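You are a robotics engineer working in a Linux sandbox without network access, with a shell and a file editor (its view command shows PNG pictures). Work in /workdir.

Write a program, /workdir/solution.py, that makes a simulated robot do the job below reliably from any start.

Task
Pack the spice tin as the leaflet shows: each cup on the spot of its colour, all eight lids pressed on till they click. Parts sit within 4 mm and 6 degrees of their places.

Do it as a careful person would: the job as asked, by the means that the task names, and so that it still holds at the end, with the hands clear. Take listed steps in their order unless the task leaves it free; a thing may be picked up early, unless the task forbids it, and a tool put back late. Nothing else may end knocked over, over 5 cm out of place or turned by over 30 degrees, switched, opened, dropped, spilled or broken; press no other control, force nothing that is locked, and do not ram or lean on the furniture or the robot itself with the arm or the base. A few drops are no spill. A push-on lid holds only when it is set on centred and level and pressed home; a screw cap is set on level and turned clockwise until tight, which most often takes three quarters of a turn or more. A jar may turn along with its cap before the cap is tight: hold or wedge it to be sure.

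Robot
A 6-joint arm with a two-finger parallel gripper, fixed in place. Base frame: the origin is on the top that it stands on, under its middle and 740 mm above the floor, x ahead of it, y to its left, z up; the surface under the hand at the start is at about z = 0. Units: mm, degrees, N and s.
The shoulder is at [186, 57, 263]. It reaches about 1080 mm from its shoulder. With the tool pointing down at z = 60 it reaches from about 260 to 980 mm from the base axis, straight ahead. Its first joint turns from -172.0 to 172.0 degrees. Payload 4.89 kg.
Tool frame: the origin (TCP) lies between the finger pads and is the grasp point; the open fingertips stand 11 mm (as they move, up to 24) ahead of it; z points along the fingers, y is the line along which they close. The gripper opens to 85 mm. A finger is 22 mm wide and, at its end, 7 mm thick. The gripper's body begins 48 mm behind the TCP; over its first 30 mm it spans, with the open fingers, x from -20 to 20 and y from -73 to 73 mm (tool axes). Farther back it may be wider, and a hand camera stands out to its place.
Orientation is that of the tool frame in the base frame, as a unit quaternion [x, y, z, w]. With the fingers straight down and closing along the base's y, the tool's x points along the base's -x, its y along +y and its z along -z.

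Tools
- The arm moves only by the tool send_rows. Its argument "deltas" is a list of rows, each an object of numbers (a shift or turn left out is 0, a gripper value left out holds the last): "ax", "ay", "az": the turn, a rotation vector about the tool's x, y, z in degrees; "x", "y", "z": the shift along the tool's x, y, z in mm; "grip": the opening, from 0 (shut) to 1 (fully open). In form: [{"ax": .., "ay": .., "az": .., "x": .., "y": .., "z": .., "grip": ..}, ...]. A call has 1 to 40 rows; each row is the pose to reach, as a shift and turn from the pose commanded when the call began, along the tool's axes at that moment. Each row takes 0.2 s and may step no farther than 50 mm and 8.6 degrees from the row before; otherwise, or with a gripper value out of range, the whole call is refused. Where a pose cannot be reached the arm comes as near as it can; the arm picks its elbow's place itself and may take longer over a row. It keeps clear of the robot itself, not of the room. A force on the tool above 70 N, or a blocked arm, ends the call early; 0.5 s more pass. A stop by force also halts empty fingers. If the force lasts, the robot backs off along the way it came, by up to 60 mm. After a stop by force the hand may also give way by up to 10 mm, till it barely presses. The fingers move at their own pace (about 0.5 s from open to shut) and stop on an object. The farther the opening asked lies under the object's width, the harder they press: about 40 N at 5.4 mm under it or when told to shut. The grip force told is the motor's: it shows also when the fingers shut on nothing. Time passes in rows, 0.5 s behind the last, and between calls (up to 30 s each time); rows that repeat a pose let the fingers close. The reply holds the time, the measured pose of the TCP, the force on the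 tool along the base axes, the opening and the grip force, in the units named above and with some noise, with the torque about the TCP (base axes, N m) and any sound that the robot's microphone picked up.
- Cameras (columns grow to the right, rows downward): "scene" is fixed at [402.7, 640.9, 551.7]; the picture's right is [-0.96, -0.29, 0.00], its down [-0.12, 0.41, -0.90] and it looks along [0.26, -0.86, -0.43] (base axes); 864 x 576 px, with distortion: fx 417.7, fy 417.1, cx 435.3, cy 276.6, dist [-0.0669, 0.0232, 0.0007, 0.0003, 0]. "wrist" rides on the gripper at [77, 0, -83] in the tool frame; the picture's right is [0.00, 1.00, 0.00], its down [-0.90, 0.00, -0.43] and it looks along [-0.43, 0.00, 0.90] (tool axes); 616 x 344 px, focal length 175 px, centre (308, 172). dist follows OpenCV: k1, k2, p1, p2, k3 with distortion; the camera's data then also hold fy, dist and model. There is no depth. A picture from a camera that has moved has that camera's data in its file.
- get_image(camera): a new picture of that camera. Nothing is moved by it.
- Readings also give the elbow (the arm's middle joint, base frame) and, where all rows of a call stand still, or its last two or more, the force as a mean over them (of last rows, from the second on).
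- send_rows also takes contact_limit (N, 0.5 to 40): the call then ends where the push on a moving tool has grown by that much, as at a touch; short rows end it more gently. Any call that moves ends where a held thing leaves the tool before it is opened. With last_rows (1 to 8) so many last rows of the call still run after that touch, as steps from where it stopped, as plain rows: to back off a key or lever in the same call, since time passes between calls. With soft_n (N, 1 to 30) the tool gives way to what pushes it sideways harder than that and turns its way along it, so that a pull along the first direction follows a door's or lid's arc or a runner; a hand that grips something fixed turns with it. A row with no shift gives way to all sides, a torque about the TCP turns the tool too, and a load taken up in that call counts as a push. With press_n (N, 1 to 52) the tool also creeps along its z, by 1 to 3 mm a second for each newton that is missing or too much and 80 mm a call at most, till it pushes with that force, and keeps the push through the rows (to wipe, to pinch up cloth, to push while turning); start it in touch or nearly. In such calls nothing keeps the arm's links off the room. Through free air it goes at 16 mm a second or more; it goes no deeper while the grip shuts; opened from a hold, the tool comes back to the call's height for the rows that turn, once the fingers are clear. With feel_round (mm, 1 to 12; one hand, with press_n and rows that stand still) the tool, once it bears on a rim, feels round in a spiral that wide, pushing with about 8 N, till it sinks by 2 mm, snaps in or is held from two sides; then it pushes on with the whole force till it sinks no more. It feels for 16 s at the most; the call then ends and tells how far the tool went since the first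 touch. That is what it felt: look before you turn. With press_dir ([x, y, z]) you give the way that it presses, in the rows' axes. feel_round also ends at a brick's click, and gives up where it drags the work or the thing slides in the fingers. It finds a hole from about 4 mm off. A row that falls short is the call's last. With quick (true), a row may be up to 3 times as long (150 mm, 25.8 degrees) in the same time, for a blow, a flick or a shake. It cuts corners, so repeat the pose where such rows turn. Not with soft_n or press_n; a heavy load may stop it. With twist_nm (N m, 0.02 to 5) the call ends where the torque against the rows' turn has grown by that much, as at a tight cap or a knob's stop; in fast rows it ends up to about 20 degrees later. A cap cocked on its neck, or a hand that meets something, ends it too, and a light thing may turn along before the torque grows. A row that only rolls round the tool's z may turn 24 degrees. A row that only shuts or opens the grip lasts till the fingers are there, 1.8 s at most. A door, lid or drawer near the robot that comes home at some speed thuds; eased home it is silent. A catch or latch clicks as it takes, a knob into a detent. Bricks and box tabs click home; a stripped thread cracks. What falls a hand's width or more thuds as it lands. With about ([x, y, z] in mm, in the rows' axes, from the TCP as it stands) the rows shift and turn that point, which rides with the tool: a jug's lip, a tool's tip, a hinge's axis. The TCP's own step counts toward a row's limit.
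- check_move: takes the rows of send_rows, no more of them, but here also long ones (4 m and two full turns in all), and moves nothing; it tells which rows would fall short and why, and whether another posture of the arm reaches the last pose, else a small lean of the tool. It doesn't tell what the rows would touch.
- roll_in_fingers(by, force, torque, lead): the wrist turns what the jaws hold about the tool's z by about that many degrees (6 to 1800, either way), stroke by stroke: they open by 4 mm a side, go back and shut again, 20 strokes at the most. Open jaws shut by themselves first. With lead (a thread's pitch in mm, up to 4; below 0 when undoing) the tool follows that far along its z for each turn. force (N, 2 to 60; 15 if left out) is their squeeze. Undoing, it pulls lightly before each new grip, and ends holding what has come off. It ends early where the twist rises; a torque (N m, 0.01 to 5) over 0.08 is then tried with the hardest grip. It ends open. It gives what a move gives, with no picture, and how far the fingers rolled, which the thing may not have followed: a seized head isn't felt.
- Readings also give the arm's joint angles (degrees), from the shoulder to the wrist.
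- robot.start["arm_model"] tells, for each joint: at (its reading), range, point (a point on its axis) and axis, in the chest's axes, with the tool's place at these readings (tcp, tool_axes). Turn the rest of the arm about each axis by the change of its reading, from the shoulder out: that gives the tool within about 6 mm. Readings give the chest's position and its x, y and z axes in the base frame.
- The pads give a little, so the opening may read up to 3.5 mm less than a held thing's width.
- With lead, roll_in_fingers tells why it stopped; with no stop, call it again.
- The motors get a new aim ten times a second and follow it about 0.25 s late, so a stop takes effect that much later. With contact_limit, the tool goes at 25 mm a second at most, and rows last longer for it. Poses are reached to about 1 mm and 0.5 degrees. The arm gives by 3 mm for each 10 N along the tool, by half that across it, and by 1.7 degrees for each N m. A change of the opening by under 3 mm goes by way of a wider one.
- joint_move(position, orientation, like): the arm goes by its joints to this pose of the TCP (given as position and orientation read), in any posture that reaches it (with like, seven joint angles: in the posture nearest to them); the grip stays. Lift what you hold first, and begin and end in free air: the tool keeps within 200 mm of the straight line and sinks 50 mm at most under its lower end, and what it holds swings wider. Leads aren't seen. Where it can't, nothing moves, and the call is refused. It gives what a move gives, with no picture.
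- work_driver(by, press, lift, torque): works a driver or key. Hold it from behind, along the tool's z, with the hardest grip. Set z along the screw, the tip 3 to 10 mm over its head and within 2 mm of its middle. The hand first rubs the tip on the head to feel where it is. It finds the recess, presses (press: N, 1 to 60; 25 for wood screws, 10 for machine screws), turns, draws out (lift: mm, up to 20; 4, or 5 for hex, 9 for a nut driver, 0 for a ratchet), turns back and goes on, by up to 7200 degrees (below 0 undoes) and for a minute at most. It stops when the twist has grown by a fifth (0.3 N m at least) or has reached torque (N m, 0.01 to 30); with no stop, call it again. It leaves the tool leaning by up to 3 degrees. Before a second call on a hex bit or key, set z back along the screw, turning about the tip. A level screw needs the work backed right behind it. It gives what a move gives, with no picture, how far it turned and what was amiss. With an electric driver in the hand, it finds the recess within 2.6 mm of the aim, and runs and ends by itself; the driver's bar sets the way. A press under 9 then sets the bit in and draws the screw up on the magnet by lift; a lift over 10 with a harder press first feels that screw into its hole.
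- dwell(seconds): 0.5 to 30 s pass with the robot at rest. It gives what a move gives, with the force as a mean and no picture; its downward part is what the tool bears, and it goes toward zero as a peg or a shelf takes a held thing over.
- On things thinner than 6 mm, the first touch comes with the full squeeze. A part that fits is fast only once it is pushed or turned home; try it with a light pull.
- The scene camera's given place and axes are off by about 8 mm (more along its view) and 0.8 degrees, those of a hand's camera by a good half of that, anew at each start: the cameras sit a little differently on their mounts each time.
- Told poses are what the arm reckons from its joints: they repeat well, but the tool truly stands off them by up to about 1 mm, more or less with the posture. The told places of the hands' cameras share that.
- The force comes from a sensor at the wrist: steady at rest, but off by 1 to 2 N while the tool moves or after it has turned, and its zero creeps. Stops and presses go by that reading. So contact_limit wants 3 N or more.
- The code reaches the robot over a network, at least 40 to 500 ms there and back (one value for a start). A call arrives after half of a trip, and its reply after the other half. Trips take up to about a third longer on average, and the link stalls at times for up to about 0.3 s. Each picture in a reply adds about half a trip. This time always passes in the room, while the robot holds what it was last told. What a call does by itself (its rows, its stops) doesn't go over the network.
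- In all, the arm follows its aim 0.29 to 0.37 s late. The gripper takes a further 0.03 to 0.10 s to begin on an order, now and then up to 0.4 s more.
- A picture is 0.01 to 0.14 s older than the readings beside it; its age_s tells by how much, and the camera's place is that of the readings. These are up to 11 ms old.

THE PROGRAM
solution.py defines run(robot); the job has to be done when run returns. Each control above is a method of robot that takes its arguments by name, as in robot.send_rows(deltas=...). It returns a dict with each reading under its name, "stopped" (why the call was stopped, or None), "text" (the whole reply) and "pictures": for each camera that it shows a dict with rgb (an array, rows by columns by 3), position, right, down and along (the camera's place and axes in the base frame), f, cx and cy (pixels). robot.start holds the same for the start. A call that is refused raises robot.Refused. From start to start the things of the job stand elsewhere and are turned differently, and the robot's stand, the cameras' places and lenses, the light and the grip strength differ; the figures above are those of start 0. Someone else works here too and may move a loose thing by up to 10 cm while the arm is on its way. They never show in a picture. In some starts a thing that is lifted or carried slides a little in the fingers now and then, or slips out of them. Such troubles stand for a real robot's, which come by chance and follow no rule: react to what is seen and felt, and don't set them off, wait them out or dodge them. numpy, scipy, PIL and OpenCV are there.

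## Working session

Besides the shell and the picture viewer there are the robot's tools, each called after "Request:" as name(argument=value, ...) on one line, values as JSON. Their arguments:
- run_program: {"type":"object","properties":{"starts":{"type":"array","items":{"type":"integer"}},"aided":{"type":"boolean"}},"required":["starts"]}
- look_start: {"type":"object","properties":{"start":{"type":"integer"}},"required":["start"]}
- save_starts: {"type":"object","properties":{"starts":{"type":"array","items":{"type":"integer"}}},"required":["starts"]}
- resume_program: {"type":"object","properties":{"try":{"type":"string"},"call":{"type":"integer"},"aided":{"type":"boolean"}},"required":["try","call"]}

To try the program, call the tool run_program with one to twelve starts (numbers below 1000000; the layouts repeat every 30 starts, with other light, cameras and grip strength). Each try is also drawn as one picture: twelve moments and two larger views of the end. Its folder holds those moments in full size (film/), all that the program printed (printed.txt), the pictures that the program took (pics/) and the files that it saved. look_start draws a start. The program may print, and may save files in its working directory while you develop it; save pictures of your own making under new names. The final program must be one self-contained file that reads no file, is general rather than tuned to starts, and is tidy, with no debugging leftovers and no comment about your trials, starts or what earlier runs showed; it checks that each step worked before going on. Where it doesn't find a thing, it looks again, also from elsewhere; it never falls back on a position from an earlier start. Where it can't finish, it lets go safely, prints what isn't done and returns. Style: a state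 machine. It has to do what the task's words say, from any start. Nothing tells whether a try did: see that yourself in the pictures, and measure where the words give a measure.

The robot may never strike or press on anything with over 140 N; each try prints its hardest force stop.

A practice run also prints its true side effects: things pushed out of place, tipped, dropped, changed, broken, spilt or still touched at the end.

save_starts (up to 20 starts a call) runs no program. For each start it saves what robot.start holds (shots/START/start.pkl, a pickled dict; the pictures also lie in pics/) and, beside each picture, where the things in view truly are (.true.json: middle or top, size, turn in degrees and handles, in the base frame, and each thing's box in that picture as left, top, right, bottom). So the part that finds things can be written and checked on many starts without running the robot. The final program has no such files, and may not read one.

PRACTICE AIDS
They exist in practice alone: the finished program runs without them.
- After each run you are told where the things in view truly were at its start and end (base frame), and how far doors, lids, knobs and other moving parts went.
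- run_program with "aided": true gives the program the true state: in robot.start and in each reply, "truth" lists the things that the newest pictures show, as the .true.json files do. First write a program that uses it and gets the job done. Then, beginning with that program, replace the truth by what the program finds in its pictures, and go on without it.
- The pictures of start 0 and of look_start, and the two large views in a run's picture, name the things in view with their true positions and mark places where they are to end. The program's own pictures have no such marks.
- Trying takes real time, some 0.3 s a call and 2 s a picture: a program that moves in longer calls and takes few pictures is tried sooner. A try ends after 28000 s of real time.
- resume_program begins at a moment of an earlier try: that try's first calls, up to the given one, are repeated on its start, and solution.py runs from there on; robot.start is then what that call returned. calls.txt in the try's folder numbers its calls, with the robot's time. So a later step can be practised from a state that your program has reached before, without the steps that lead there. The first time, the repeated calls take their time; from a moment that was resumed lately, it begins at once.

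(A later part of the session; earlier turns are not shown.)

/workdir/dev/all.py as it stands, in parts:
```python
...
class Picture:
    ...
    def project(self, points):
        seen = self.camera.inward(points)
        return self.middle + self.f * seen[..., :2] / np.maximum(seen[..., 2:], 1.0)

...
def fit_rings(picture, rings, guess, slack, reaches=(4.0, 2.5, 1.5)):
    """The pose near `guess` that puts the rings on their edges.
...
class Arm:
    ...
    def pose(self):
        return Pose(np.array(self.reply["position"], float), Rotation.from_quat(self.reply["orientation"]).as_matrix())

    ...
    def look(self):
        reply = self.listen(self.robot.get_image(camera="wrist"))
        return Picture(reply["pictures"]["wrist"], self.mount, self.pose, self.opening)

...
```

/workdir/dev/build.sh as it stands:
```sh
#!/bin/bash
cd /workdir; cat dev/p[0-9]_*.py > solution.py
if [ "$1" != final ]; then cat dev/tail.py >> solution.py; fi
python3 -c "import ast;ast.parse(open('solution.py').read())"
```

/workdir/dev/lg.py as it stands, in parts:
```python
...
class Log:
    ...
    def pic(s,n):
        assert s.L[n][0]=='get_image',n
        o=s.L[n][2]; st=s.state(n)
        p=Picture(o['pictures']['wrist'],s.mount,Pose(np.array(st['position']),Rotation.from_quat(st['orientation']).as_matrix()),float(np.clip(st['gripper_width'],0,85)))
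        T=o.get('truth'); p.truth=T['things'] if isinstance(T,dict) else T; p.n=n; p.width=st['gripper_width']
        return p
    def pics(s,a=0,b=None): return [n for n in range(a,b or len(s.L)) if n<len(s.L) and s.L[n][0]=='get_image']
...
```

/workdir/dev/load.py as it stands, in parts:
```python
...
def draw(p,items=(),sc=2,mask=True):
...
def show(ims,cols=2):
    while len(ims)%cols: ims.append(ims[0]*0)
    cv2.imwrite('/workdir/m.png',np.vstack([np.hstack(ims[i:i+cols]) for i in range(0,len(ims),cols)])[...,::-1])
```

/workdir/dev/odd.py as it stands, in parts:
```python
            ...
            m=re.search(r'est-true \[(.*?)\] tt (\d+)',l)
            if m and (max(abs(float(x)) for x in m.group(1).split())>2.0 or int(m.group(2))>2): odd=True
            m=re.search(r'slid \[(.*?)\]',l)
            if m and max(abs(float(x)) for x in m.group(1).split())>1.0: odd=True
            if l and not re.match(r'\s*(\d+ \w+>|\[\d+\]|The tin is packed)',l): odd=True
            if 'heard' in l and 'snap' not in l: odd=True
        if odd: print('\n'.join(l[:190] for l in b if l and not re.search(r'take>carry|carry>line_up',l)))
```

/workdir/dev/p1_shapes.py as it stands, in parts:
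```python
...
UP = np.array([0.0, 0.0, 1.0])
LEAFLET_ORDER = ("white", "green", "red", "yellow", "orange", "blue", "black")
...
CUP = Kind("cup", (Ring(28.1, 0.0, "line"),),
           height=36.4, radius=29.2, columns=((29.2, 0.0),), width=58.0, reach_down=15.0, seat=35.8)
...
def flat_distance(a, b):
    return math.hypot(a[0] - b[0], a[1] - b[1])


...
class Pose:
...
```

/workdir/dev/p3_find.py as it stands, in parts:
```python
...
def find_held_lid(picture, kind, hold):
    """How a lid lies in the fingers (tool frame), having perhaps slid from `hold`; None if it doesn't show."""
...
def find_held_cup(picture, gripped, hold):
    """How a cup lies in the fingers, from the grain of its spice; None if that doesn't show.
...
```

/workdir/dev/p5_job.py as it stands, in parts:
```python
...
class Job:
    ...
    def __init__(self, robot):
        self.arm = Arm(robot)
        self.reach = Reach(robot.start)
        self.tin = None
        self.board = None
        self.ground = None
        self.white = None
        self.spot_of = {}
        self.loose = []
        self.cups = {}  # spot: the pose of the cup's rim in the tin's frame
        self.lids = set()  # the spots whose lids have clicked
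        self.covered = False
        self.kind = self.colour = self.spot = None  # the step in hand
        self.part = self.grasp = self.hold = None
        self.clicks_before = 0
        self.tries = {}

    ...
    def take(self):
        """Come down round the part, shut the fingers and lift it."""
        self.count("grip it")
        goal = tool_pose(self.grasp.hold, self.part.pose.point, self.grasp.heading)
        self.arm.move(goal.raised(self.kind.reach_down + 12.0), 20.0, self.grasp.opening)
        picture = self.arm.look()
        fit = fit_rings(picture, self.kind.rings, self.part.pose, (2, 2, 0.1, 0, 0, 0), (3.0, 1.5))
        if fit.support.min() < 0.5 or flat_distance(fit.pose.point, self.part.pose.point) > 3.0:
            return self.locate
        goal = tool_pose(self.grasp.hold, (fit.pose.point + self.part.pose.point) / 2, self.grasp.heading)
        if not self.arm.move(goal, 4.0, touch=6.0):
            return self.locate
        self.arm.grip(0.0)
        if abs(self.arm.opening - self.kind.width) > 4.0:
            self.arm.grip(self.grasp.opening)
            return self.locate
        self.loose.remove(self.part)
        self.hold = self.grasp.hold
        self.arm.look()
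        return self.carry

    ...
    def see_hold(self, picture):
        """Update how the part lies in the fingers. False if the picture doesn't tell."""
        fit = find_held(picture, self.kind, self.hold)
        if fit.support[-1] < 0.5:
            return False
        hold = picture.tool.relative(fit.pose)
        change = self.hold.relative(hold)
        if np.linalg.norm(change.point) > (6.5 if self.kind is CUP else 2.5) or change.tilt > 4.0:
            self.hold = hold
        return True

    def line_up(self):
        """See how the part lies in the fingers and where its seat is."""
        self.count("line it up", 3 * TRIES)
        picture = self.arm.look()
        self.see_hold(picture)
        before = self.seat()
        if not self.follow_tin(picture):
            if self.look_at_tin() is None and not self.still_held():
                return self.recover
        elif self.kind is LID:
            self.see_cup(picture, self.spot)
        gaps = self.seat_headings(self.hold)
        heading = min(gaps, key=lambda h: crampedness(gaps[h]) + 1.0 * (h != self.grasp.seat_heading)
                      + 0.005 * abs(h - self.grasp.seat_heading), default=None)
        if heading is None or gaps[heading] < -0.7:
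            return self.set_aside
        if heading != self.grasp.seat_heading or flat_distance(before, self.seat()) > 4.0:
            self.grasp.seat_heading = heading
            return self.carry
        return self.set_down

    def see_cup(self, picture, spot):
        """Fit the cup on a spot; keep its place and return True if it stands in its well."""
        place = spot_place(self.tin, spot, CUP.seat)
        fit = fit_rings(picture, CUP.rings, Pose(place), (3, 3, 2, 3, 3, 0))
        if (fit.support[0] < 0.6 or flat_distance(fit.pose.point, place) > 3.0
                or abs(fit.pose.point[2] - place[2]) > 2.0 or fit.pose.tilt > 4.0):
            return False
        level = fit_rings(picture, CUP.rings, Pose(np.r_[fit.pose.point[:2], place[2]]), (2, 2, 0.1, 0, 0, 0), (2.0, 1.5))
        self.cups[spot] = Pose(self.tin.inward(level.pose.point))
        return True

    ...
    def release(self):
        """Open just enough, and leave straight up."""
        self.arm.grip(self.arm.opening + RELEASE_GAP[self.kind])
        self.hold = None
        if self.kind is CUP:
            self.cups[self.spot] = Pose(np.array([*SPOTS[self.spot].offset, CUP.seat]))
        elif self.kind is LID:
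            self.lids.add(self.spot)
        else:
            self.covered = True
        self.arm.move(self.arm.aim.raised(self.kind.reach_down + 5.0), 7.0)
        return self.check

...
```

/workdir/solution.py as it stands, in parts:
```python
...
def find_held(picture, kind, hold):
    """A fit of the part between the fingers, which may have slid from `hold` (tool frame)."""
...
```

```bash
cd /workdir; python3 - <<'E'
p='dev/p5_job.py'; s=open(p).read()
s=s.replace('''        self.hold = self.grasp.hold
        self.arm.look()
''','''        self.hold = self.grasp.hold
        self.gripped = self.arm.look() if self.kind is CUP else None
''')
a=s.index('        fit = find_held(picture'); b=s.index('    def line_up')
s=s[:a]+'''        if self.kind is CUP:
            hold = find_held_cup(picture, self.gripped, self.grasp.hold)
        else:
            hold = find_held_lid(picture, self.kind, self.hold)
        self.hold = hold or self.hold
        return hold is not None

'''+s[b:]
s=s.replace('self.part = self.grasp = self.hold = None','self.part = self.grasp = self.hold = self.gripped = None')
open(p,'w').write(s)
E
cat > dev/t11.py <<'E'
exec(open('/workdir/dev/lg.py').read())
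rows=[];ims=[]
for d in sys.argv[1:]:
    L=Log(d)
    st=[(int(m.group(1)),m.group(2)) for m in re.finditer(r'^\s*(\d+) (\w+)>',L.trace,re.M)]
    for (n,a),(n2,_) in zip(st,st[1:]):
        if a!='check' or not L.pics(n+1,n2+1): continue
        p=L.pic(L.pics(n+1,n2+1)[-1])
        lids=[t for t in p.truth if 'small' in t['name']]
        for t in p.truth:
            if 'spice cup' in t['name'] and t['centre'][2]>32:
                lid=any(flat_distance(l['centre'],t['centre'])<5 for l in lids)
                place=np.array(t['centre'])+UP*18.6
                fit=fit_rings(p,CUP.rings,Pose(place),(3,3,2,3,3,0))
                rows.append((t['name'].split()[0],lid,fit.support[0],fit.in_view[0],*(fit.pose.point-place),fit.pose.tilt))
                if not lid and (fit.support[0]<.65 or abs(rows[-1][6])>2 or fit.pose.tilt>4) : 
                    print(d,n,rows[-1][0],np.array(rows[-1][2:]))
                    u=p.project(place).astype(int); im=draw(p,[(CUP.rings,fit.pose)],4,False); ims.append(im[4*(u[1]-45):4*(u[1]+45),4*(u[0]-45):4*(u[0]+45)])
for lid in (False,True):
    for c in LEAFLET_ORDER:
        A=np.array([r[2:] for r in rows if r[0]==c and r[1]==lid],float)
        print(lid,c,len(A),'sup %.2f min %.2f view %.2f'%(A[:,0].mean(),A[:,0].min(),A[:,1].min()),'mean',A[:,2:].mean(0),'max',np.abs(A[:,2:]).max(0))
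show(ims[:8],4)
E
python3 dev/t11.py runs/009_start[24567]
```

```text
runs/009_start4 39 white [ 0.81  1.   -2.89  0.12  2.04  3.5 ]
runs/009_start6 34 white [ 0.77  1.   -2.26 -0.1   2.38  4.04]
False white 35 sup 0.85 min 0.67 view 1.00 mean [ 0.32 -0.41 -0.41  3.1 ] max [2.89 1.73 2.38 4.04]
False green 35 sup 0.97 min 0.89 view 0.80 mean [ 0.22  0.33 -0.38  0.49] max [1.   0.8  0.82 1.05]
False red 35 sup 0.99 min 0.94 view 0.78 mean [ 0.22 -0.01 -0.45  0.29] max [1.26 0.85 0.93 0.78]
False yellow 35 sup 0.94 min 0.73 view 1.00 mean [ 0.49  0.08 -0.72  0.53] max [1.22 0.81 1.59 2.24]
False orange 35 sup 0.96 min 0.73 view 0.88 mean [ 0.35  0.04 -0.44  0.37] max [1.09 0.77 0.81 0.78]
False blue 35 sup 0.97 min 0.84 view 0.81 mean [ 0.18 -0.1  -0.38  0.37] max [0.71 0.8  0.76 1.1 ]
False black 35 sup 0.98 min 0.94 view 0.80 mean [ 0.15  0.09 -0.4   0.22] max [0.87 0.78 0.75 0.43]
True white 35 sup 0.90 min 0.77 view 1.00 mean [-0.1   0.03  0.68  0.76] max [1.16 0.87 1.14 1.91]
True green 30 sup 0.99 min 0.94 view 0.80 mean [ 0.25 -0.03  0.28  0.85] max [1.38 0.89 0.76 1.87]
True red 25 sup 0.98 min 0.94 view 1.00 mean [0.25 0.18 0.35 0.43] max [1.22 0.51 0.88 0.94]
True yellow 20 sup 0.93 min 0.80 view 1.00 mean [ 0.37 -0.06  0.69  0.38] max [1.04 0.73 1.23 1.16]
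True orange 15 sup 0.95 min 0.91 view 1.00 mean [ 0.28 -0.61  0.42  0.35] max [0.81 1.04 0.97 0.57]
True blue 10 sup 0.99 min 0.96 view 0.83 mean [0.25 0.07 0.51 0.53] max [0.81 0.67 1.08 0.88]
True black 5 sup 1.00 min 1.00 view 1.00 mean [ 0.1  -0.03  0.46  0.57] max [0.67 0.79 1.04 1.16]
```

View /workdir/m.png

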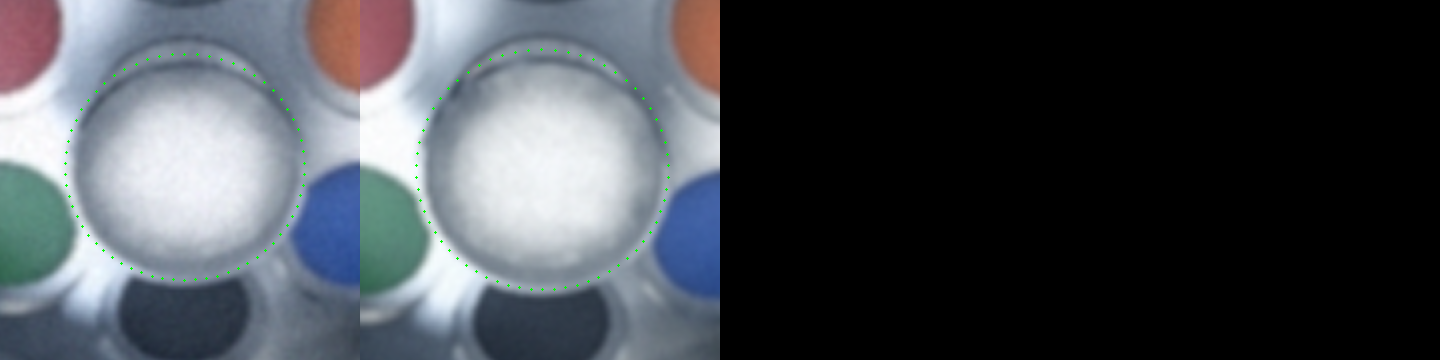

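```bash
cd /workdir; python3 - <<'E'
p='dev/p5_job.py'; s=open(p).read()
s=s.replace('''flat_distance(fit.pose.point, place) > 3.0
                or abs(fit.pose.point[2] - place[2]) > 2.0 or fit.pose.tilt > 4.0):''','''flat_distance(fit.pose.point, place) > 4.5
                or abs(fit.pose.point[2] - place[2]) > 3.5 or fit.pose.tilt > 6.0):''')
open(p,'w').write(s)
p='dev/odd.py'; s=open(p).read()
s=s.replace("        if odd: print","        if 'park' in b[0]: odd=False\n        if odd: print").replace("split())>1.0: odd","split())>1.5: odd").replace("split())>2.0 or","split())>2.5 or")
open(p,'w').write(s)
E
dev/build.sh
```

```text
(no output)
```

Request:
run_program(starts=[1,8,9,10,11,12,13,14,15,16], aided=true)

```text
start 1: the program ran to its end; ended at 548 s after 290 calls; force stops 0; side effects: none; picture: runs/010_start1/film.png
truly, at the start (base frame, mm): spice tin middle [699.0, -24.0, 42.0], turned 179.0 degrees; white spice cup middle [1042.0, -97.0, 30.0], turned 179.0 degrees; yellow spice cup middle [865.0, -3.0, 30.0], turned 179.0 degrees; red spice cup middle [1047.0, 83.0, 30.0], turned 179.0 degrees; green spice cup middle [952.0, -95.0, 30.0], turned 179.0 degrees; black spice cup middle [1045.0, -7.0, 30.0], turned 179.0 degrees; blue spice cup middle [955.0, -5.0, 30.0], turned 179.0 degrees; orange spice cup middle [862.0, -93.0, 30.0], turned 179.0 degrees; small clear lid middle [973.0, 137.0, 22.0], turned 179.0 degrees; small clear lid middle [883.0, 140.0, 22.0], turned 179.0 degrees; small clear lid middle [793.0, 142.0, 22.0], turned 179.0 degrees; small clear lid middle [703.0, 144.0, 22.0], turned 179.0 degrees; small clear lid middle [613.0, 146.0, 22.0], turned 179.0 degrees; small clear lid middle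 [523.0, 148.0, 22.0], turned 179.0 degrees; small clear lid middle [433.0, 150.0, 22.0], turned 179.0 degrees; large window lid middle [449.0, -18.0, 31.0], turned 179.0 degrees
truly, at the end (base frame, mm): spice tin middle [699.0, -24.0, 42.0], turned 179.0 degrees; white spice cup middle [701.0, -24.0, 34.0], turned 178.0 degrees; yellow spice cup middle [637.0, -23.0, 34.0], turned 178.0 degrees; red spice cup middle [667.0, -78.0, 34.0], turned 39.0 degrees; green spice cup middle [730.0, -80.0, 34.0], turned 179.0 degrees; black spice cup middle [763.0, -26.0, 34.0], turned 178.0 degrees; blue spice cup middle [732.0, 28.0, 34.0], turned 179.0 degrees; orange spice cup middle [669.0, 31.0, 34.0], turned 179.0 degrees; small clear lid middle [732.0, 28.0, 58.0], turned 179.0 degrees; small clear lid middle [637.0, -23.0, 58.0], turned 179.0 degrees; small clear lid middle [730.0, -80.0, 58.0], turned 179.0 degrees; small clear lid middle [701.0, -24.0, 58.0], turned 179.0 degrees; small clear lid middle [667.0, -78.0, 58.0], turned 179.0 degrees; small clear lid middle [669.0, 31.0, 58.0], turned 179.0 degrees; small clear lid middle [763.0, -26.0, 58.0], turned 179.0 degrees; large window lid middle [699.0, -24.0, 81.0], turned 179.0 degrees
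The tin is packed: seven cups on their spots, and all eight lids clicked. cpu 39

start 8: the program ran to its end; ended at 485 s after 295 calls; force stops 0; side effects: none; picture: runs/010_start8/film.png
truly, at the start (base frame, mm): spice tin middle [702.0, -29.0, 42.0], turned -178.0 degrees; white spice cup middle [1050.0, -79.0, 30.0], turned -178.0 degrees; yellow spice cup middle [866.0, 3.0, 30.0], turned -178.0 degrees; red spice cup middle [1042.0, 100.0, 30.0], turned -178.0 degrees; green spice cup middle [960.0, -83.0, 30.0], turned -178.0 degrees; black spice cup middle [1046.0, 10.0, 30.0], turned -178.0 degrees; blue spice cup middle [956.0, 7.0, 30.0], turned -178.0 degrees; orange spice cup middle [870.0, -87.0, 30.0], turned -178.0 degrees; small clear lid middle [965.0, 150.0, 22.0], turned -178.0 degrees; small clear lid middle [875.0, 146.0, 22.0], turned -178.0 degrees; small clear lid middle [785.0, 143.0, 22.0], turned -178.0 degrees; small clear lid middle [695.0, 139.0, 22.0], turned -178.0 degrees; small clear lid middle [605.0, 135.0, 22.0], turned -178.0 degrees; small clear lid middle [515.0, 131.0, 22.0], turned -178.0 degrees; small clear lid middle [425.0, 128.0, 22.0], turned -178.0 degrees; large window lid middle [452.0, -39.0, 31.0], turned -178.0 degrees
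truly, at the end (base frame, mm): spice tin middle [703.0, -29.0, 42.0], turned -178.0 degrees; white spice cup middle [704.0, -29.0, 34.0], turned -178.0 degrees; yellow spice cup middle [641.0, -32.0, 34.0], turned -178.0 degrees; red spice cup middle [675.0, -84.0, 34.0], turned 53.0 degrees; green spice cup middle [736.0, -83.0, 34.0], turned -178.0 degrees; black spice cup middle [766.0, -27.0, 34.0], turned -177.0 degrees; blue spice cup middle [732.0, 26.0, 34.0], turned -176.0 degrees; orange spice cup middle [670.0, 24.0, 34.0], turned -175.0 degrees; small clear lid middle [732.0, 26.0, 58.0], turned -177.0 degrees; small clear lid middle [641.0, -32.0, 58.0], turned -178.0 degrees; small clear lid middle [736.0, -83.0, 58.0], turned -178.0 degrees; small clear lid middle [704.0, -29.0, 58.0], turned -177.0 degrees; small clear lid middle [675.0, -84.0, 58.0], turned -177.0 degrees; small clear lid middle [670.0, 24.0, 58.0], turned -177.0 degrees; small clear lid middle [766.0, -27.0, 58.0], turned -175.0 degrees; large window lid middle [703.0, -29.0, 81.0], turned -177.0 degrees
The tin is packed: seven cups on their spots, and all eight lids clicked. cpu 45

start 9: the program ran to its end; ended at 457 s after 290 calls; force stops 0; side effects: none; picture: runs/010_start9/film.png
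truly, at the start (base frame, mm): spice tin middle [697.0, -30.0, 42.0], turned -180.0 degrees; white spice cup middle [1042.0, -95.0, 30.0], turned -180.0 degrees; yellow spice cup middle [862.0, -5.0, 30.0], turned -180.0 degrees; red spice cup middle [1042.0, 85.0, 30.0], turned -180.0 degrees; green spice cup middle [952.0, -95.0, 30.0], turned -180.0 degrees; black spice cup middle [1042.0, -5.0, 30.0], turned -180.0 degrees; blue spice cup middle [952.0, -5.0, 30.0], turned -180.0 degrees; orange spice cup middle [862.0, -95.0, 30.0], turned -180.0 degrees; small clear lid middle [967.0, 138.0, 22.0], turned -180.0 degrees; small clear lid middle [877.0, 138.0, 22.0], turned -180.0 degrees; small clear lid middle [787.0, 138.0, 22.0], turned -180.0 degrees; small clear lid middle [697.0, 138.0, 22.0], turned -180.0 degrees; small clear lid middle [607.0, 138.0, 22.0], turned -180.0 degrees; small clear lid middle [517.0, 138.0, 22.0], turned -180.0 degrees; small clear lid middle [427.0, 138.0, 22.0], turned -180.0 degrees; large window lid middle [447.0, -30.0, 31.0], turned -180.0 degrees
truly, at the end (base frame, mm): spice tin middle [697.0, -30.0, 42.0], turned -180.0 degrees; white spice cup middle [698.0, -30.0, 34.0], turned -180.0 degrees; yellow spice cup middle [635.0, -29.0, 34.0], turned -179.0 degrees; red spice cup middle [667.0, -84.0, 34.0], turned 41.0 degrees; green spice cup middle [729.0, -84.0, 34.0], turned -180.0 degrees; black spice cup middle [761.0, -30.0, 34.0], turned 179.0 degrees; blue spice cup middle [729.0, 24.0, 34.0], turned -180.0 degrees; orange spice cup middle [667.0, 24.0, 34.0], turned 179.0 degrees; small clear lid middle [729.0, 24.0, 58.0], turned -180.0 degrees; small clear lid middle [635.0, -29.0, 58.0], turned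 -180.0 degrees; small clear lid middle [729.0, -84.0, 58.0], turned 180.0 degrees; small clear lid middle [698.0, -30.0, 58.0], turned -180.0 degrees; small clear lid middle [667.0, -84.0, 58.0], turned -180.0 degrees; small clear lid middle [667.0, 24.0, 58.0], turned 180.0 degrees; small clear lid middle [761.0, -30.0, 58.0], turned 180.0 degrees; large window lid middle [697.0, -30.0, 81.0], turned -180.0 degrees
The tin is packed: seven cups on their spots, and all eight lids clicked. cpu 40

start 10: the program ran to its end; ended at 560 s after 288 calls; force stops 0; side effects: none; picture: runs/010_start10/film.png
truly, at the start (base frame, mm): spice tin middle [703.0, -28.0, 42.0], turned 178.0 degrees; white spice cup middle [1046.0, -105.0, 30.0], turned 178.0 degrees; yellow spice cup middle [869.0, -8.0, 30.0], turned 178.0 degrees; red spice cup middle [1052.0, 75.0, 30.0], turned 178.0 degrees; green spice cup middle [956.0, -101.0, 30.0], turned 178.0 degrees; black spice cup middle [1049.0, -15.0, 30.0], turned 178.0 degrees; blue spice cup middle [959.0, -11.0, 30.0], turned 178.0 degrees; orange spice cup middle [866.0, -98.0, 30.0], turned 178.0 degrees; small clear lid middle [979.0, 131.0, 22.0], turned 178.0 degrees; small clear lid middle [889.0, 134.0, 22.0], turned 178.0 degrees; small clear lid middle [799.0, 137.0, 22.0], turned 178.0 degrees; small clear lid middle [709.0, 140.0, 22.0], turned 178.0 degrees; small clear lid middle [619.0, 143.0, 22.0], turned 178.0 degrees; small clear lid middle [529.0, 146.0, 22.0], turned 178.0 degrees; small clear lid middle [439.0, 149.0, 22.0], turned 178.0 degrees; large window lid middle [454.0, -19.0, 31.0], turned 178.0 degrees
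truly, at the end (base frame, mm): spice tin middle [704.0, -28.0, 42.0], turned 178.0 degrees; white spice cup middle [705.0, -28.0, 34.0], turned 178.0 degrees; yellow spice cup middle [642.0, -25.0, 34.0], turned 177.0 degrees; red spice cup middle [671.0, -80.0, 34.0], turned 57.0 degrees; green spice cup middle [734.0, -83.0, 34.0], turned 178.0 degrees; black spice cup middle [767.0, -30.0, 34.0], turned 178.0 degrees; blue spice cup middle [737.0, 25.0, 34.0], turned 177.0 degrees; orange spice cup middle [676.0, 27.0, 34.0], turned 177.0 degrees; small clear lid middle [737.0, 25.0, 58.0], turned 178.0 degrees; small clear lid middle [642.0, -25.0, 58.0], turned 178.0 degrees; small clear lid middle [734.0, -83.0, 58.0], turned 178.0 degrees; small clear lid middle [705.0, -28.0, 58.0], turned 178.0 degrees; small clear lid middle [671.0, -80.0, 58.0], turned 178.0 degrees; small clear lid middle [676.0, 27.0, 58.0], turned 178.0 degrees; small clear lid middle [767.0, -30.0, 58.0], turned 178.0 degrees; large window lid middle [704.0, -28.0, 81.0], turned 178.0 degrees
The tin is packed: seven cups on their spots, and all eight lids clicked. cpu 35

start 11: the program ran to its end; ended at 507 s after 302 calls; force stops 0; side effects: none; picture: runs/010_start11/film.png
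truly, at the start (base frame, mm): spice tin middle [701.0, -29.0, 42.0], turned 178.0 degrees; white spice cup middle [1044.0, -104.0, 30.0], turned 178.0 degrees; yellow spice cup middle [866.0, -9.0, 30.0], turned 178.0 degrees; red spice cup middle [1049.0, 75.0, 30.0], turned 178.0 degrees; green spice cup middle [954.0, -102.0, 30.0], turned 178.0 degrees; black spice cup middle [1046.0, -14.0, 30.0], turned 178.0 degrees; blue spice cup middle [956.0, -12.0, 30.0], turned 178.0 degrees; orange spice cup middle [864.0, -99.0, 30.0], turned 178.0 degrees; small clear lid middle [976.0, 131.0, 22.0], turned 178.0 degrees; small clear lid middle [886.0, 133.0, 22.0], turned 178.0 degrees; small clear lid middle [796.0, 136.0, 22.0], turned 178.0 degrees; small clear lid middle [706.0, 139.0, 22.0], turned 178.0 degrees; small clear lid middle [616.0, 141.0, 22.0], turned 178.0 degrees; small clear lid middle [526.0, 144.0, 22.0], turned 178.0 degrees; small clear lid middle [436.0, 147.0, 22.0], turned 178.0 degrees; large window lid middle [451.0, -22.0, 31.0], turned 178.0 degrees
truly, at the end (base frame, mm): spice tin middle [701.0, -29.0, 42.0], turned 178.0 degrees; white spice cup middle [702.0, -29.0, 34.0], turned 178.0 degrees; yellow spice cup middle [639.0, -28.0, 34.0], turned 175.0 degrees; red spice cup middle [669.0, -83.0, 34.0], turned 58.0 degrees; green spice cup middle [731.0, -85.0, 34.0], turned 179.0 degrees; black spice cup middle [765.0, -31.0, 34.0], turned 178.0 degrees; blue spice cup middle [734.0, 25.0, 34.0], turned -178.0 degrees; orange spice cup middle [672.0, 26.0, 34.0], turned 179.0 degrees; small clear lid middle [734.0, 25.0, 58.0], turned 178.0 degrees; small clear lid middle [639.0, -28.0, 58.0], turned 178.0 degrees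; small clear lid middle [731.0, -85.0, 58.0], turned 178.0 degrees; small clear lid middle [702.0, -29.0, 58.0], turned 179.0 degrees; small clear lid middle [669.0, -83.0, 58.0], turned 179.0 degrees; small clear lid middle [672.0, 26.0, 58.0], turned 178.0 degrees; small clear lid middle [765.0, -31.0, 58.0], turned 179.0 degrees; large window lid middle [701.0, -29.0, 81.0], turned 178.0 degrees
The tin is packed: seven cups on their spots, and all eight lids clicked. cpu 44

start 12: the program ran to its end; ended at 551 s after 287 calls; force stops 0; side effects: none; picture: runs/010_start12/film.png
truly, at the start (base frame, mm): spice tin middle [700.0, -35.0, 42.0], turned -180.0 degrees; white spice cup middle [1045.0, -100.0, 30.0], turned -180.0 degrees; yellow spice cup middle [865.0, -10.0, 30.0], turned -180.0 degrees; red spice cup middle [1045.0, 80.0, 30.0], turned -180.0 degrees; green spice cup middle [955.0, -100.0, 30.0], turned -180.0 degrees; black spice cup middle [1045.0, -10.0, 30.0], turned -180.0 degrees; blue spice cup middle [955.0, -10.0, 30.0], turned -180.0 degrees; orange spice cup middle [865.0, -100.0, 30.0], turned -180.0 degrees; small clear lid middle [970.0, 133.0, 22.0], turned -180.0 degrees; small clear lid middle [880.0, 133.0, 22.0], turned -180.0 degrees; small clear lid middle [790.0, 133.0, 22.0], turned -180.0 degrees; small clear lid middle [700.0, 133.0, 22.0], turned -180.0 degrees; small clear lid middle [610.0, 133.0, 22.0], turned -180.0 degrees; small clear lid middle [520.0, 133.0, 22.0], turned -180.0 degrees; small clear lid middle [430.0, 133.0, 22.0], turned -180.0 degrees; large window lid middle [450.0, -35.0, 31.0], turned 180.0 degrees
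truly, at the end (base frame, mm): spice tin middle [700.0, -35.0, 42.0], turned -180.0 degrees; white spice cup middle [702.0, -35.0, 34.0], turned -180.0 degrees; yellow spice cup middle [639.0, -35.0, 34.0], turned -179.0 degrees; red spice cup middle [669.0, -90.0, 34.0], turned 69.0 degrees; green spice cup middle [732.0, -90.0, 34.0], turned -180.0 degrees; black spice cup middle [763.0, -36.0, 34.0], turned 180.0 degrees; blue spice cup middle [732.0, 20.0, 34.0], turned -179.0 degrees; orange spice cup middle [669.0, 20.0, 34.0], turned -180.0 degrees; small clear lid middle [732.0, 20.0, 58.0], turned -180.0 degrees; small clear lid middle [639.0, -35.0, 58.0], turned -180.0 degrees; small clear lid middle [732.0, -90.0, 58.0], turned 180.0 degrees; small clear lid middle [702.0, -35.0, 58.0], turned 180.0 degrees; small clear lid middle [669.0, -90.0, 58.0], turned -180.0 degrees; small clear lid middle [669.0, 20.0, 58.0], turned -180.0 degrees; small clear lid middle [763.0, -36.0, 58.0], turned -180.0 degrees; large window lid middle [700.0, -35.0, 81.0], turned 179.0 degrees
The tin is packed: seven cups on their spots, and all eight lids clicked. cpu 38

start 13: the program ran to its end; ended at 302 s after 177 calls; force stops 0; side effects: wj cup black is still touched; picture: runs/010_start13/film.png
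truly, at the start (base frame, mm): spice tin middle [700.0, -35.0, 42.0], turned -180.0 degrees; white spice cup middle [1045.0, -100.0, 30.0], turned -180.0 degrees; yellow spice cup middle [865.0, -10.0, 30.0], turned -180.0 degrees; red spice cup middle [1045.0, 80.0, 30.0], turned -180.0 degrees; green spice cup middle [955.0, -100.0, 30.0], turned -180.0 degrees; black spice cup middle [1045.0, -10.0, 30.0], turned -180.0 degrees; blue spice cup middle [955.0, -10.0, 30.0], turned -180.0 degrees; orange spice cup middle [865.0, -100.0, 30.0], turned -180.0 degrees; small clear lid middle [970.0, 133.0, 22.0], turned -180.0 degrees; small clear lid middle [880.0, 133.0, 22.0], turned -180.0 degrees; small clear lid middle [790.0, 133.0, 22.0], turned -180.0 degrees; small clear lid middle [700.0, 133.0, 22.0], turned -180.0 degrees; small clear lid middle [610.0, 133.0, 22.0], turned -180.0 degrees; small clear lid middle [520.0, 133.0, 22.0], turned -180.0 degrees; small clear lid middle [430.0, 133.0, 22.0], turned -180.0 degrees; large window lid middle [450.0, -35.0, 31.0], turned 180.0 degrees
truly, at the end (base frame, mm): spice tin middle [700.0, -35.0, 42.0], turned -180.0 degrees; white spice cup middle [701.0, -35.0, 34.0], turned -180.0 degrees; yellow spice cup middle [637.0, -36.0, 34.0], turned -175.0 degrees; red spice cup middle [668.0, -90.0, 34.0], turned 40.0 degrees; green spice cup middle [730.0, -88.0, 34.0], turned 175.0 degrees; black spice cup middle [774.0, -34.0, 63.0], turned 178.0 degrees; blue spice cup middle [731.0, 19.0, 34.0], turned -180.0 degrees; orange spice cup middle [667.0, 19.0, 34.0], turned -179.0 degrees; small clear lid middle [970.0, 133.0, 22.0], turned -180.0 degrees; small clear lid middle [880.0, 133.0, 22.0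], turned -180.0 degrees; small clear lid middle [790.0, 133.0, 22.0], turned -180.0 degrees; small clear lid middle [700.0, 133.0, 22.0], turned -180.0 degrees; small clear lid middle [610.0, 133.0, 22.0], turned -180.0 degrees; small clear lid middle [520.0, 133.0, 22.0], turned -180.0 degrees; small clear lid middle [430.0, 133.0, 22.0], turned -180.0 degrees; large window lid middle [450.0, -35.0, 31.0], turned -180.0 degrees
Not finished: set aside. Still to do: the black cup, 7 small lid(s), the large lid. cpu 42

start 14: the program ran to its end; ended at 502 s after 299 calls; force stops 0; side effects: none; picture: runs/010_start14/film.png
truly, at the start (base frame, mm): spice tin middle [700.0, -35.0, 42.0], turned -180.0 degrees; white spice cup middle [1045.0, -100.0, 30.0], turned -180.0 degrees; yellow spice cup middle [865.0, -10.0, 30.0], turned -180.0 degrees; red spice cup middle [1045.0, 80.0, 30.0], turned -180.0 degrees; green spice cup middle [955.0, -100.0, 30.0], turned -180.0 degrees; black spice cup middle [1045.0, -10.0, 30.0], turned -180.0 degrees; blue spice cup middle [955.0, -10.0, 30.0], turned -180.0 degrees; orange spice cup middle [865.0, -100.0, 30.0], turned -180.0 degrees; small clear lid middle [970.0, 133.0, 22.0], turned -180.0 degrees; small clear lid middle [880.0, 133.0, 22.0], turned -180.0 degrees; small clear lid middle [790.0, 133.0, 22.0], turned -180.0 degrees; small clear lid middle [700.0, 133.0, 22.0], turned -180.0 degrees; small clear lid middle [610.0, 133.0, 22.0], turned -180.0 degrees; small clear lid middle [520.0, 133.0, 22.0], turned -180.0 degrees; small clear lid middle [430.0, 133.0, 22.0], turned -180.0 degrees; large window lid middle [450.0, -35.0, 31.0], turned 180.0 degrees
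truly, at the end (base frame, mm): spice tin middle [700.0, -35.0, 42.0], turned -180.0 degrees; white spice cup middle [702.0, -35.0, 34.0], turned -180.0 degrees; yellow spice cup middle [639.0, -36.0, 34.0], turned -178.0 degrees; red spice cup middle [670.0, -90.0, 34.0], turned 40.0 degrees; green spice cup middle [732.0, -90.0, 34.0], turned 179.0 degrees; black spice cup middle [764.0, -35.0, 34.0], turned -151.0 degrees; blue spice cup middle [732.0, 20.0, 34.0], turned -179.0 degrees; orange spice cup middle [669.0, 19.0, 34.0], turned -179.0 degrees; small clear lid middle [732.0, 20.0, 58.0], turned 180.0 degrees; small clear lid middle [639.0, -36.0, 58.0], turned -175.0 degrees; small clear lid middle [732.0, -90.0, 58.0], turned -180.0 degrees; small clear lid middle [702.0, -35.0, 58.0], turned -180.0 degrees; small clear lid middle [670.0, -90.0, 58.0], turned 180.0 degrees; small clear lid middle [669.0, 19.0, 58.0], turned 180.0 degrees; small clear lid middle [764.0, -35.0, 58.0], turned 180.0 degrees; large window lid middle [700.0, -35.0, 81.0], turned 180.0 degrees
The tin is packed: seven cups on their spots, and all eight lids clicked. cpu 42

start 15: the program ran to its end; ended at 502 s after 287 calls; force stops 0; side effects: none; picture: runs/010_start15/film.png
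truly, at the start (base frame, mm): spice tin middle [700.0, -35.0, 42.0], turned -180.0 degrees; white spice cup middle [1045.0, -100.0, 30.0], turned -180.0 degrees; yellow spice cup middle [865.0, -10.0, 30.0], turned -180.0 degrees; red spice cup middle [1045.0, 80.0, 30.0], turned -180.0 degrees; green spice cup middle [955.0, -100.0, 30.0], turned -180.0 degrees; black spice cup middle [1045.0, -10.0, 30.0], turned -180.0 degrees; blue spice cup middle [955.0, -10.0, 30.0], turned -180.0 degrees; orange spice cup middle [865.0, -100.0, 30.0], turned -180.0 degrees; small clear lid middle [970.0, 133.0, 22.0], turned -180.0 degrees; small clear lid middle [880.0, 133.0, 22.0], turned -180.0 degrees; small clear lid middle [790.0, 133.0, 22.0], turned -180.0 degrees; small clear lid middle [700.0, 133.0, 22.0], turned -180.0 degrees; small clear lid middle [610.0, 133.0, 22.0], turned -180.0 degrees; small clear lid middle [520.0, 133.0, 22.0], turned -180.0 degrees; small clear lid middle [430.0, 133.0, 22.0], turned -180.0 degrees; large window lid middle [450.0, -35.0, 31.0], turned 180.0 degrees
truly, at the end (base frame, mm): spice tin middle [700.0, -35.0, 42.0], turned 180.0 degrees; white spice cup middle [702.0, -35.0, 34.0], turned 180.0 degrees; yellow spice cup middle [639.0, -35.0, 34.0], turned -180.0 degrees; red spice cup middle [668.0, -89.0, 34.0], turned 51.0 degrees; green spice cup middle [732.0, -89.0, 34.0], turned -180.0 degrees; black spice cup middle [764.0, -35.0, 34.0], turned 180.0 degrees; blue spice cup middle [733.0, 19.0, 34.0], turned -179.0 degrees; orange spice cup middle [670.0, 19.0, 34.0], turned -180.0 degrees; small clear lid middle [733.0, 19.0, 58.0], turned -180.0 degrees; small clear lid middle [639.0, -35.0, 58.0],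 turned 180.0 degrees; small clear lid middle [732.0, -89.0, 58.0], turned -180.0 degrees; small clear lid middle [702.0, -35.0, 58.0], turned -180.0 degrees; small clear lid middle [668.0, -89.0, 58.0], turned -180.0 degrees; small clear lid middle [670.0, 19.0, 58.0], turned -179.0 degrees; small clear lid middle [764.0, -35.0, 58.0], turned -180.0 degrees; large window lid middle [700.0, -35.0, 81.0], turned -180.0 degrees
The tin is packed: seven cups on their spots, and all eight lids clicked. cpu 39

start 16: the program ran to its end; ended at 482 s after 299 calls; force stops 0; side effects: none; picture: runs/010_start16/film.png
truly, at the start (base frame, mm): spice tin middle [700.0, -35.0, 42.0], turned -180.0 degrees; white spice cup middle [1045.0, -100.0, 30.0], turned -180.0 degrees; yellow spice cup middle [865.0, -10.0, 30.0], turned -180.0 degrees; red spice cup middle [1045.0, 80.0, 30.0], turned -180.0 degrees; green spice cup middle [955.0, -100.0, 30.0], turned -180.0 degrees; black spice cup middle [1045.0, -10.0, 30.0], turned -180.0 degrees; blue spice cup middle [955.0, -10.0, 30.0], turned -180.0 degrees; orange spice cup middle [865.0, -100.0, 30.0], turned -180.0 degrees; small clear lid middle [970.0, 133.0, 22.0], turned -180.0 degrees; small clear lid middle [880.0, 133.0, 22.0], turned -180.0 degrees; small clear lid middle [790.0, 133.0, 22.0], turned -180.0 degrees; small clear lid middle [700.0, 133.0, 22.0], turned -180.0 degrees; small clear lid middle [610.0, 133.0, 22.0], turned -180.0 degrees; small clear lid middle [520.0, 133.0, 22.0], turned -180.0 degrees; small clear lid middle [430.0, 133.0, 22.0], turned -180.0 degrees; large window lid middle [450.0, -35.0, 31.0], turned 180.0 degrees
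truly, at the end (base frame, mm): spice tin middle [700.0, -35.0, 42.0], turned 180.0 degrees; white spice cup middle [701.0, -36.0, 34.0], turned 180.0 degrees; yellow spice cup middle [638.0, -35.0, 34.0], turned -179.0 degrees; red spice cup middle [669.0, -89.0, 34.0], turned 81.0 degrees; green spice cup middle [733.0, -90.0, 34.0], turned -179.0 degrees; black spice cup middle [764.0, -36.0, 34.0], turned 172.0 degrees; blue spice cup middle [733.0, 19.0, 34.0], turned -179.0 degrees; orange spice cup middle [670.0, 19.0, 34.0], turned -179.0 degrees; small clear lid middle [733.0, 19.0, 58.0], turned 180.0 degrees; small clear lid middle [638.0, -35.0, 58.0], turned -180.0 degrees; small clear lid middle [733.0, -90.0, 58.0], turned 180.0 degrees; small clear lid middle [701.0, -36.0, 58.0], turned 180.0 degrees; small clear lid middle [669.0, -89.0, 58.0], turned -180.0 degrees; small clear lid middle [670.0, 19.0, 58.0], turned -180.0 degrees; small clear lid middle [764.0, -36.0, 58.0], turned 180.0 degrees; large window lid middle [700.0, -35.0, 81.0], turned -180.0 degrees
The tin is packed: seven cups on their spots, and all eight lids clicked. cpu 40
```

```bash
cd /workdir; python3 dev/odd.py runs/010_* | grep -v "choose_step>locate\|heard: snap\|check>choose" | cut -c1-170
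```

```text
##### runs/010_start1
236 locate>locate at [994.3 -14.4  32.4] tilt 0 true [973. 137.  22.] head 0->0 lean 8 hold [ 0.   0.  13.9] open 30.5
238 locate>take at [972.4 137.3  32.4] tilt 0 true [973. 137.  22.] head 0->0 lean 8 hold [ 0.   0.  13.9] open 30.5
246 line_up>set_down slid [ 0.1 -0.2  0. ] tilt 0.2 w 16.1 est-true [-1.2  0.2  0.3] tt 0 tin-true [ 0.8 -0.4] gap 3.8
     [250] [729.3  28.4  83.5] w 16.1 lim 4.0 ['stopped in row 11: TOUCH']
247 set_down>press over seat 1.5
250 press>release over seat 0.3
##### runs/010_start10
##### runs/010_start11
 74 locate>take at [865.8  -9.6  49. ] tilt 0 true [866.  -9.  30.] head -20->-20 lean 0 hold [3.  0.  4.5] open 73.0
 83 line_up>set_down slid [-0.  -0.   2.3] tilt 0.3 w 56.4 est-true [-0.7 -0.2  1.5] tt 0 tin-true [-0.6 -0.9] gap 2.8
     [87] [641.  -29.1  60.8] w 56.4 lim 4.0 ['stopped in row 10: TOUCH']
 84 set_down>release over seat 1.0
110 locate>take at [956.3 -12.5  49. ] tilt 0 true [956. -12.  30.] head 40->40 lean 0 hold [-3.   0.   4.5] open 73.0
112 take>locate 
114 locate>locate at [956.3 -12.5  49. ] tilt 0 true [921.  56.  30.] head 40->40 lean 0 hold [-3.   0.   4.5] open 73.0
117 locate>take at [920.5  56.   49. ] tilt 0 true [921.  56.  30.] head 40->40 lean 0 hold [-3.   0.   4.5] open 73.0
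126 line_up>set_down slid [-0.2 -0.1  0. ] tilt 0.3 w 57.2 est-true [-0.3 -0.8  1.2] tt 0 tin-true [-0.1 -0.5] gap 2.8
     [130] [731.8  21.3  57.8] w 57.2 lim 4.0 ['stopped in row 12: TOUCH']
127 set_down>release over seat 0.2
135 locate>take at [1046.3  -14.6   49. ] tilt 0 true [1046.  -14.   30.] head 0->0 lean 22 hold [5.6 0.  1.1] open 73.0
144 line_up>set_down slid [ 0.8  0.  -0.7] tilt 0.3 w 58.0 est-true [-2.2 -0.   1.2] tt 0 tin-true [ 0.1 -0.3] gap -0.4
     [148] [769.7 -31.2  60.6] w 58.0 lim 4.0 ['stopped in row 6: TOUCH']
145 set_down>carry over seat 4.4
151 line_up>set_down slid [ 0.6 -0.1 -0.7] tilt 0.0 w 58.0 est-true [-1.5 -0.6  1.3] tt 1 tin-true [ 0.2 -0.3] gap -0.2
     [155] [768.8 -31.3  56. ] w 58.0 lim 4.0 ['stopped in row 11: TOUCH']
152 set_down>release over seat 0.2
##### runs/010_start12
##### runs/010_start13
 56 locate>take at [1044.1   80.1   49.2] tilt 0 true [1045.   80.   30.] head 0->-140 lean 18 hold [-2.9  0.   4.6] open 73.0
 65 line_up>set_down slid [-0.4 -0.7 -0.5] tilt 0.0 w 58.4 est-true [-0.8  0.3  3. ] tt 0 tin-true [-0.2 -0.4] gap 1.2
     [69] [672.  -86.6  58.4] w 58.4 lim 4.0 ['stopped in row 9: TOUCH']
 66 set_down>carry over seat 1.9
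 72 line_up>set_down slid [ 0.1 -1.  -0.3] tilt 0.1 w 58.4 est-true [0.1 0.9 2.9] tt 0 tin-true [-0.4 -0.3] gap 0.7
     [76] [671.7 -87.1  58. ] w 58.4 lim 4.0 ['stopped in row 11: TOUCH']
 73 set_down>release over seat 1.4
 81 locate>take at [864.2 -10.   49.2] tilt 0 true [865. -10.  30.] head -10->-10 lean 0 hold [-3.   0.   4.5] open 73.0
 90 line_up>set_down slid [-1.4  0.2  0.6] tilt 3.9 w 56.4 est-true [-1.2  0.5  1.1] tt 4 tin-true [-1.  -0.5] gap 0.6
     [94] [632.  -34.8  58.2] w 56.4 lim 4.0 ['stopped in row 11: TOUCH']
 91 set_down>release over seat 0.1
 99 locate>take at [864.2 -99.9  49.2] tilt 0 true [ 865. -100.   30.] head -70->-70 lean 0 hold [-3.   0.   4.5] open 73.0
     [107] [863.4 -96.5 126.7] w 0.0 lim None ['stopped in row 4: the held thing left the tool']
106 carry>recover 
107 recover>locate 
110 locate>take at [ 831.1 -107.    49.2] tilt 0 true [ 832. -107.   30.] head -70->-70 lean 0 hold [-3.   0.   4.5] open 73.0
119 line_up>set_down slid [-0.5 -0.3 -0.3] tilt 0.0 w 57.2 est-true [-0.6 -0.1  1.4] tt 0 tin-true [-1.9 -0.3] gap 2.6
     [123] [666.   21.9  58.2] w 57.2 lim 4.0 ['stopped in row 11: TOUCH']
120 set_down>release over seat 0.7
146 locate>take at [1044.2   -9.8   49.2] tilt 0 true [1045.  -10.   30.] head 0->0 lean 22 hold [5.6 0.  1.1] open 73.0
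155 line_up>set_down slid [0. 0. 0.] tilt 0.0 w 57.2 est-true [-13.7   0.3   5.6] tt 73 tin-true [-0.4  0.3] gap 0.2
     [158] [765.2 -35.5 103.8] w 56.8 lim 6.0 ['stopped in row 7: TOUCH']
156 set_down>carry over seat 47.4
161 line_up>set_down slid [0. 0. 0.] tilt 0.0 w 56.8 est-true [-14.5   0.5   5.2] tt 77 tin-true [-0.7  0.4] gap 0.3
     [164] [766.1 -34.9 105.2] w 56.4 lim 6.0 ['stopped in row 7: TOUCH']
162 set_down>carry over seat 48.8
167 line_up>set_down slid [0. 0. 0.] tilt 0.0 w 56.4 est-true [-13.    0.1   7.2] tt 74 tin-true [-0.8  0.1] gap 0.3
     [170] [767.6 -35.2 108.7] w 56.0 lim 6.0 ['stopped in row 6: TOUCH']
168 set_down>carry over seat 52.3
173 line_up>set_down slid [0. 0. 0.] tilt 0.0 w 56.0 est-true [-12.5  -0.4   7.4] tt 72 tin-true [-0.3  0.1] gap 0.3
     [176] [764.6 -34.3  89.6] w 55.6 lim 6.0 ['stopped in row 9: TOUCH']
174 set_down>set_aside over seat 33.2
Not finished: set aside. Still to do: the black cup, 7 small lid(s), the large lid.
##### runs/010_start14
 38 locate>take at [954.9 -99.7  48.7] tilt 0 true [ 955. -100.   30.] head -60->-60 lean 0 hold [0.  0.  4.5] open 73.0
     [46] [955.1 -99.7 126.8] w 0.0 lim None ['stopped in row 4: the held thing left the tool']
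 45 carry>recover 
 46 recover>locate 
 49 locate>take at [ 946.  -102.4   48.7] tilt 0 true [ 946. -103.   30.] head -60->-60 lean 0 hold [0.  0.  4.5] open 73.0
 58 line_up>set_down slid [ 0.  -0.5 -0.2] tilt 0.3 w 58.3 est-true [-0.7  0.7  1.3] tt 0 tin-true [0. 0.] gap 5.5
     [62] [731.5 -88.7  58.1] w 58.3 lim 4.0 ['stopped in row 11: TOUCH']
 59 set_down>release over seat 1.0
##### runs/010_start15
##### runs/010_start16
 56 locate>take at [1044.8   79.8   49. ] tilt 0 true [1045.   80.   30.] head 0->-130 lean 18 hold [-0.   0.   3.7] open 73.0
     [64] [1043.9   79.   126. ] w 0.0 lim None ['stopped in row 4: the held thing left the tool']
 63 carry>recover 
 64 recover>locate 
 67 locate>take at [1044.    56.4   49. ] tilt 0 true [1044.   56.   30.] head -40->-140 lean 26 hold [-5.4  0.   5.4] open 73.0
 76 line_up>set_down slid [-0.2  0.9  0.1] tilt 0.7 w 57.2 est-true [-0.3 -0.8  1.3] tt 0 tin-true [-0.9 -0.1] gap 1.0
     [80] [674.1 -84.2  56.3] w 57.2 lim 4.0 ['stopped in row 12: TOUCH']
 77 set_down>release over seat 0.6
139 locate>take at [1044.6  -10.    49. ] tilt 0 true [1045.  -10.   30.] head 0->0 lean 22 hold [5.6 0.  1.1] open 73.0
148 line_up>set_down slid [ 2.6  0.3 -1.5] tilt 3.9 w 58.0 est-true [-1.5  0.7  1.6] tt 2 tin-true [-0.  -0.9] gap -0.6
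     [152] [770.6 -35.1  56.5] w 57.2 lim 4.0 ['stopped in row 10: TOUCH']
149 set_down>release over seat 1.3
##### runs/010_start8
 22 locate>locate at [1050.1  -80.9   48.9] tilt 0 true [1050.  -79.   30.] head 0->0 lean 22 hold [-0.   0.   3.3] open 73.0
 24 locate>survey 
 24 survey>choose_step orange(870,-87) green(960,-84) blue(957,6) yellow(867,3) s(606,133) s(697,137) s(784,138) red(1043,99) black(1047,10) s(877,146) s(966,149) l(453,-
261 locate>take at [425.6 126.9  32.5] tilt 0 true [425. 128.  22.] head 0->0 lean 0 hold [ 0.   0.  12.5] open 30.5
269 line_up>set_down slid [-0.1 -0.8 -2.6] tilt 0.4 w 15.6 est-true [-0.1 -0.4  0.5] tt 1 tin-true [ 1.3 -0.3] gap 1.0
     [273] [766.6 -26.3  79.9] w 15.6 lim 4.0 ['stopped in row 10: TOUCH']
270 set_down>press over seat 1.8
273 press>release over seat 0.9
##### runs/010_start9
236 locate>locate at [994.6  -8.7  33.5] tilt 0 true [967. 138.  22.] head 0->0 lean 8 hold [ 0.   0.  13.9] open 30.5
238 locate>take at [966.9 139.2  33.5] tilt 0 true [967. 138.  22.] head 0->0 lean 8 hold [ 0.   0.  13.9] open 30.5
246 line_up>set_down slid [ 1.1  0.6 -1. ] tilt 0.4 w 15.6 est-true [0.1 0.6 1.8] tt 0 tin-true [0.5 1.3] gap 2.9
     [250] [728.2  24.4  84.1] w 15.6 lim 4.0 ['stopped in row 10: TOUCH']
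247 set_down>press over seat 2.0
250 press>release over seat 0.9
```

```bash
cd /workdir; python3 - <<'E'
exec(open('/workdir/dev/lg.py').read())
L=Log('010_start13')
for n in range(149,159):
    k,kw,o=L.L[n]
    if k=='send_rows': print(n,o['time'],o['position'],o['ft_force'],o['wrist_torque'],o['gripper_width'],o['finger_force'],len(kw['deltas']))
    else: print(n,'pic',[t for t in L.pic(n).truth if 'black' in t['name']])
ims=[draw(L.pic(n),sc=4,mask=False)[4*110:4*300,4*208:4*408] for n in (153,156,162,174)]
show(ims)
E
```

```text
149 260.6 [1048.5, -10.5, 79.4] [0.2, -0.1, 1.7] [-0.05, 0.11, 0.08] 73.2 0.0 3
150 pic [{'name': 'black spice cup', 'centre': [1045.0, -10.0, 30.0], 'size': [58.0, 58.0, 36.0], 'yaw': -180.0, 'tilt': 0, 'foot_top_z': [12.0, 48.0]}]
151 263.3 [1048.8, -10.3, 52.4] [-0.4, -0.2, -0.1] [0.05, -0.05, -0.02] 73.2 0.0 8
152 264.9 [1048.7, -10.3, 52.6] [-0.2, -0.4, 0.0] [0.07, -0.02, 0.01] 58.0 37.7 3
153 pic [{'name': 'black spice cup', 'centre': [1045.0, -10.0, 30.0], 'size': [58.0, 58.0, 36.0], 'yaw': 180.0, 'tilt': 0, 'foot_top_z': [12.0, 48.0]}]
154 266.7 [1049.1, -9.8, 126.1] [-0.4, -0.1, -1.0] [0.0, -0.09, -0.04] 58.4 37.7 4
155 269.7 [766.0, -35.8, 124.9] [0.7, -0.2, -0.7] [0.01, 0.1, -0.01] 57.2 34.4 11
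156 pic [{'name': 'black spice cup', 'centre': [775.0, -36.0, 98.0], 'size': [58.0, 58.0, 36.0], 'yaw': 178.0, 'tilt': 73, 'foot_top_z': [65.0, 132.0]}]
157 272.4 [766.9, -35.1, 124.7] [0.4, -0.5, -1.0] [0.05, 0.02, 0.02] 57.2 34.1 2
158 274.4 [765.2, -35.5, 103.8] [-1.1, 0.0, -0.8] [-0.02, 0.03, -0.01] 56.8 32.3 13
```

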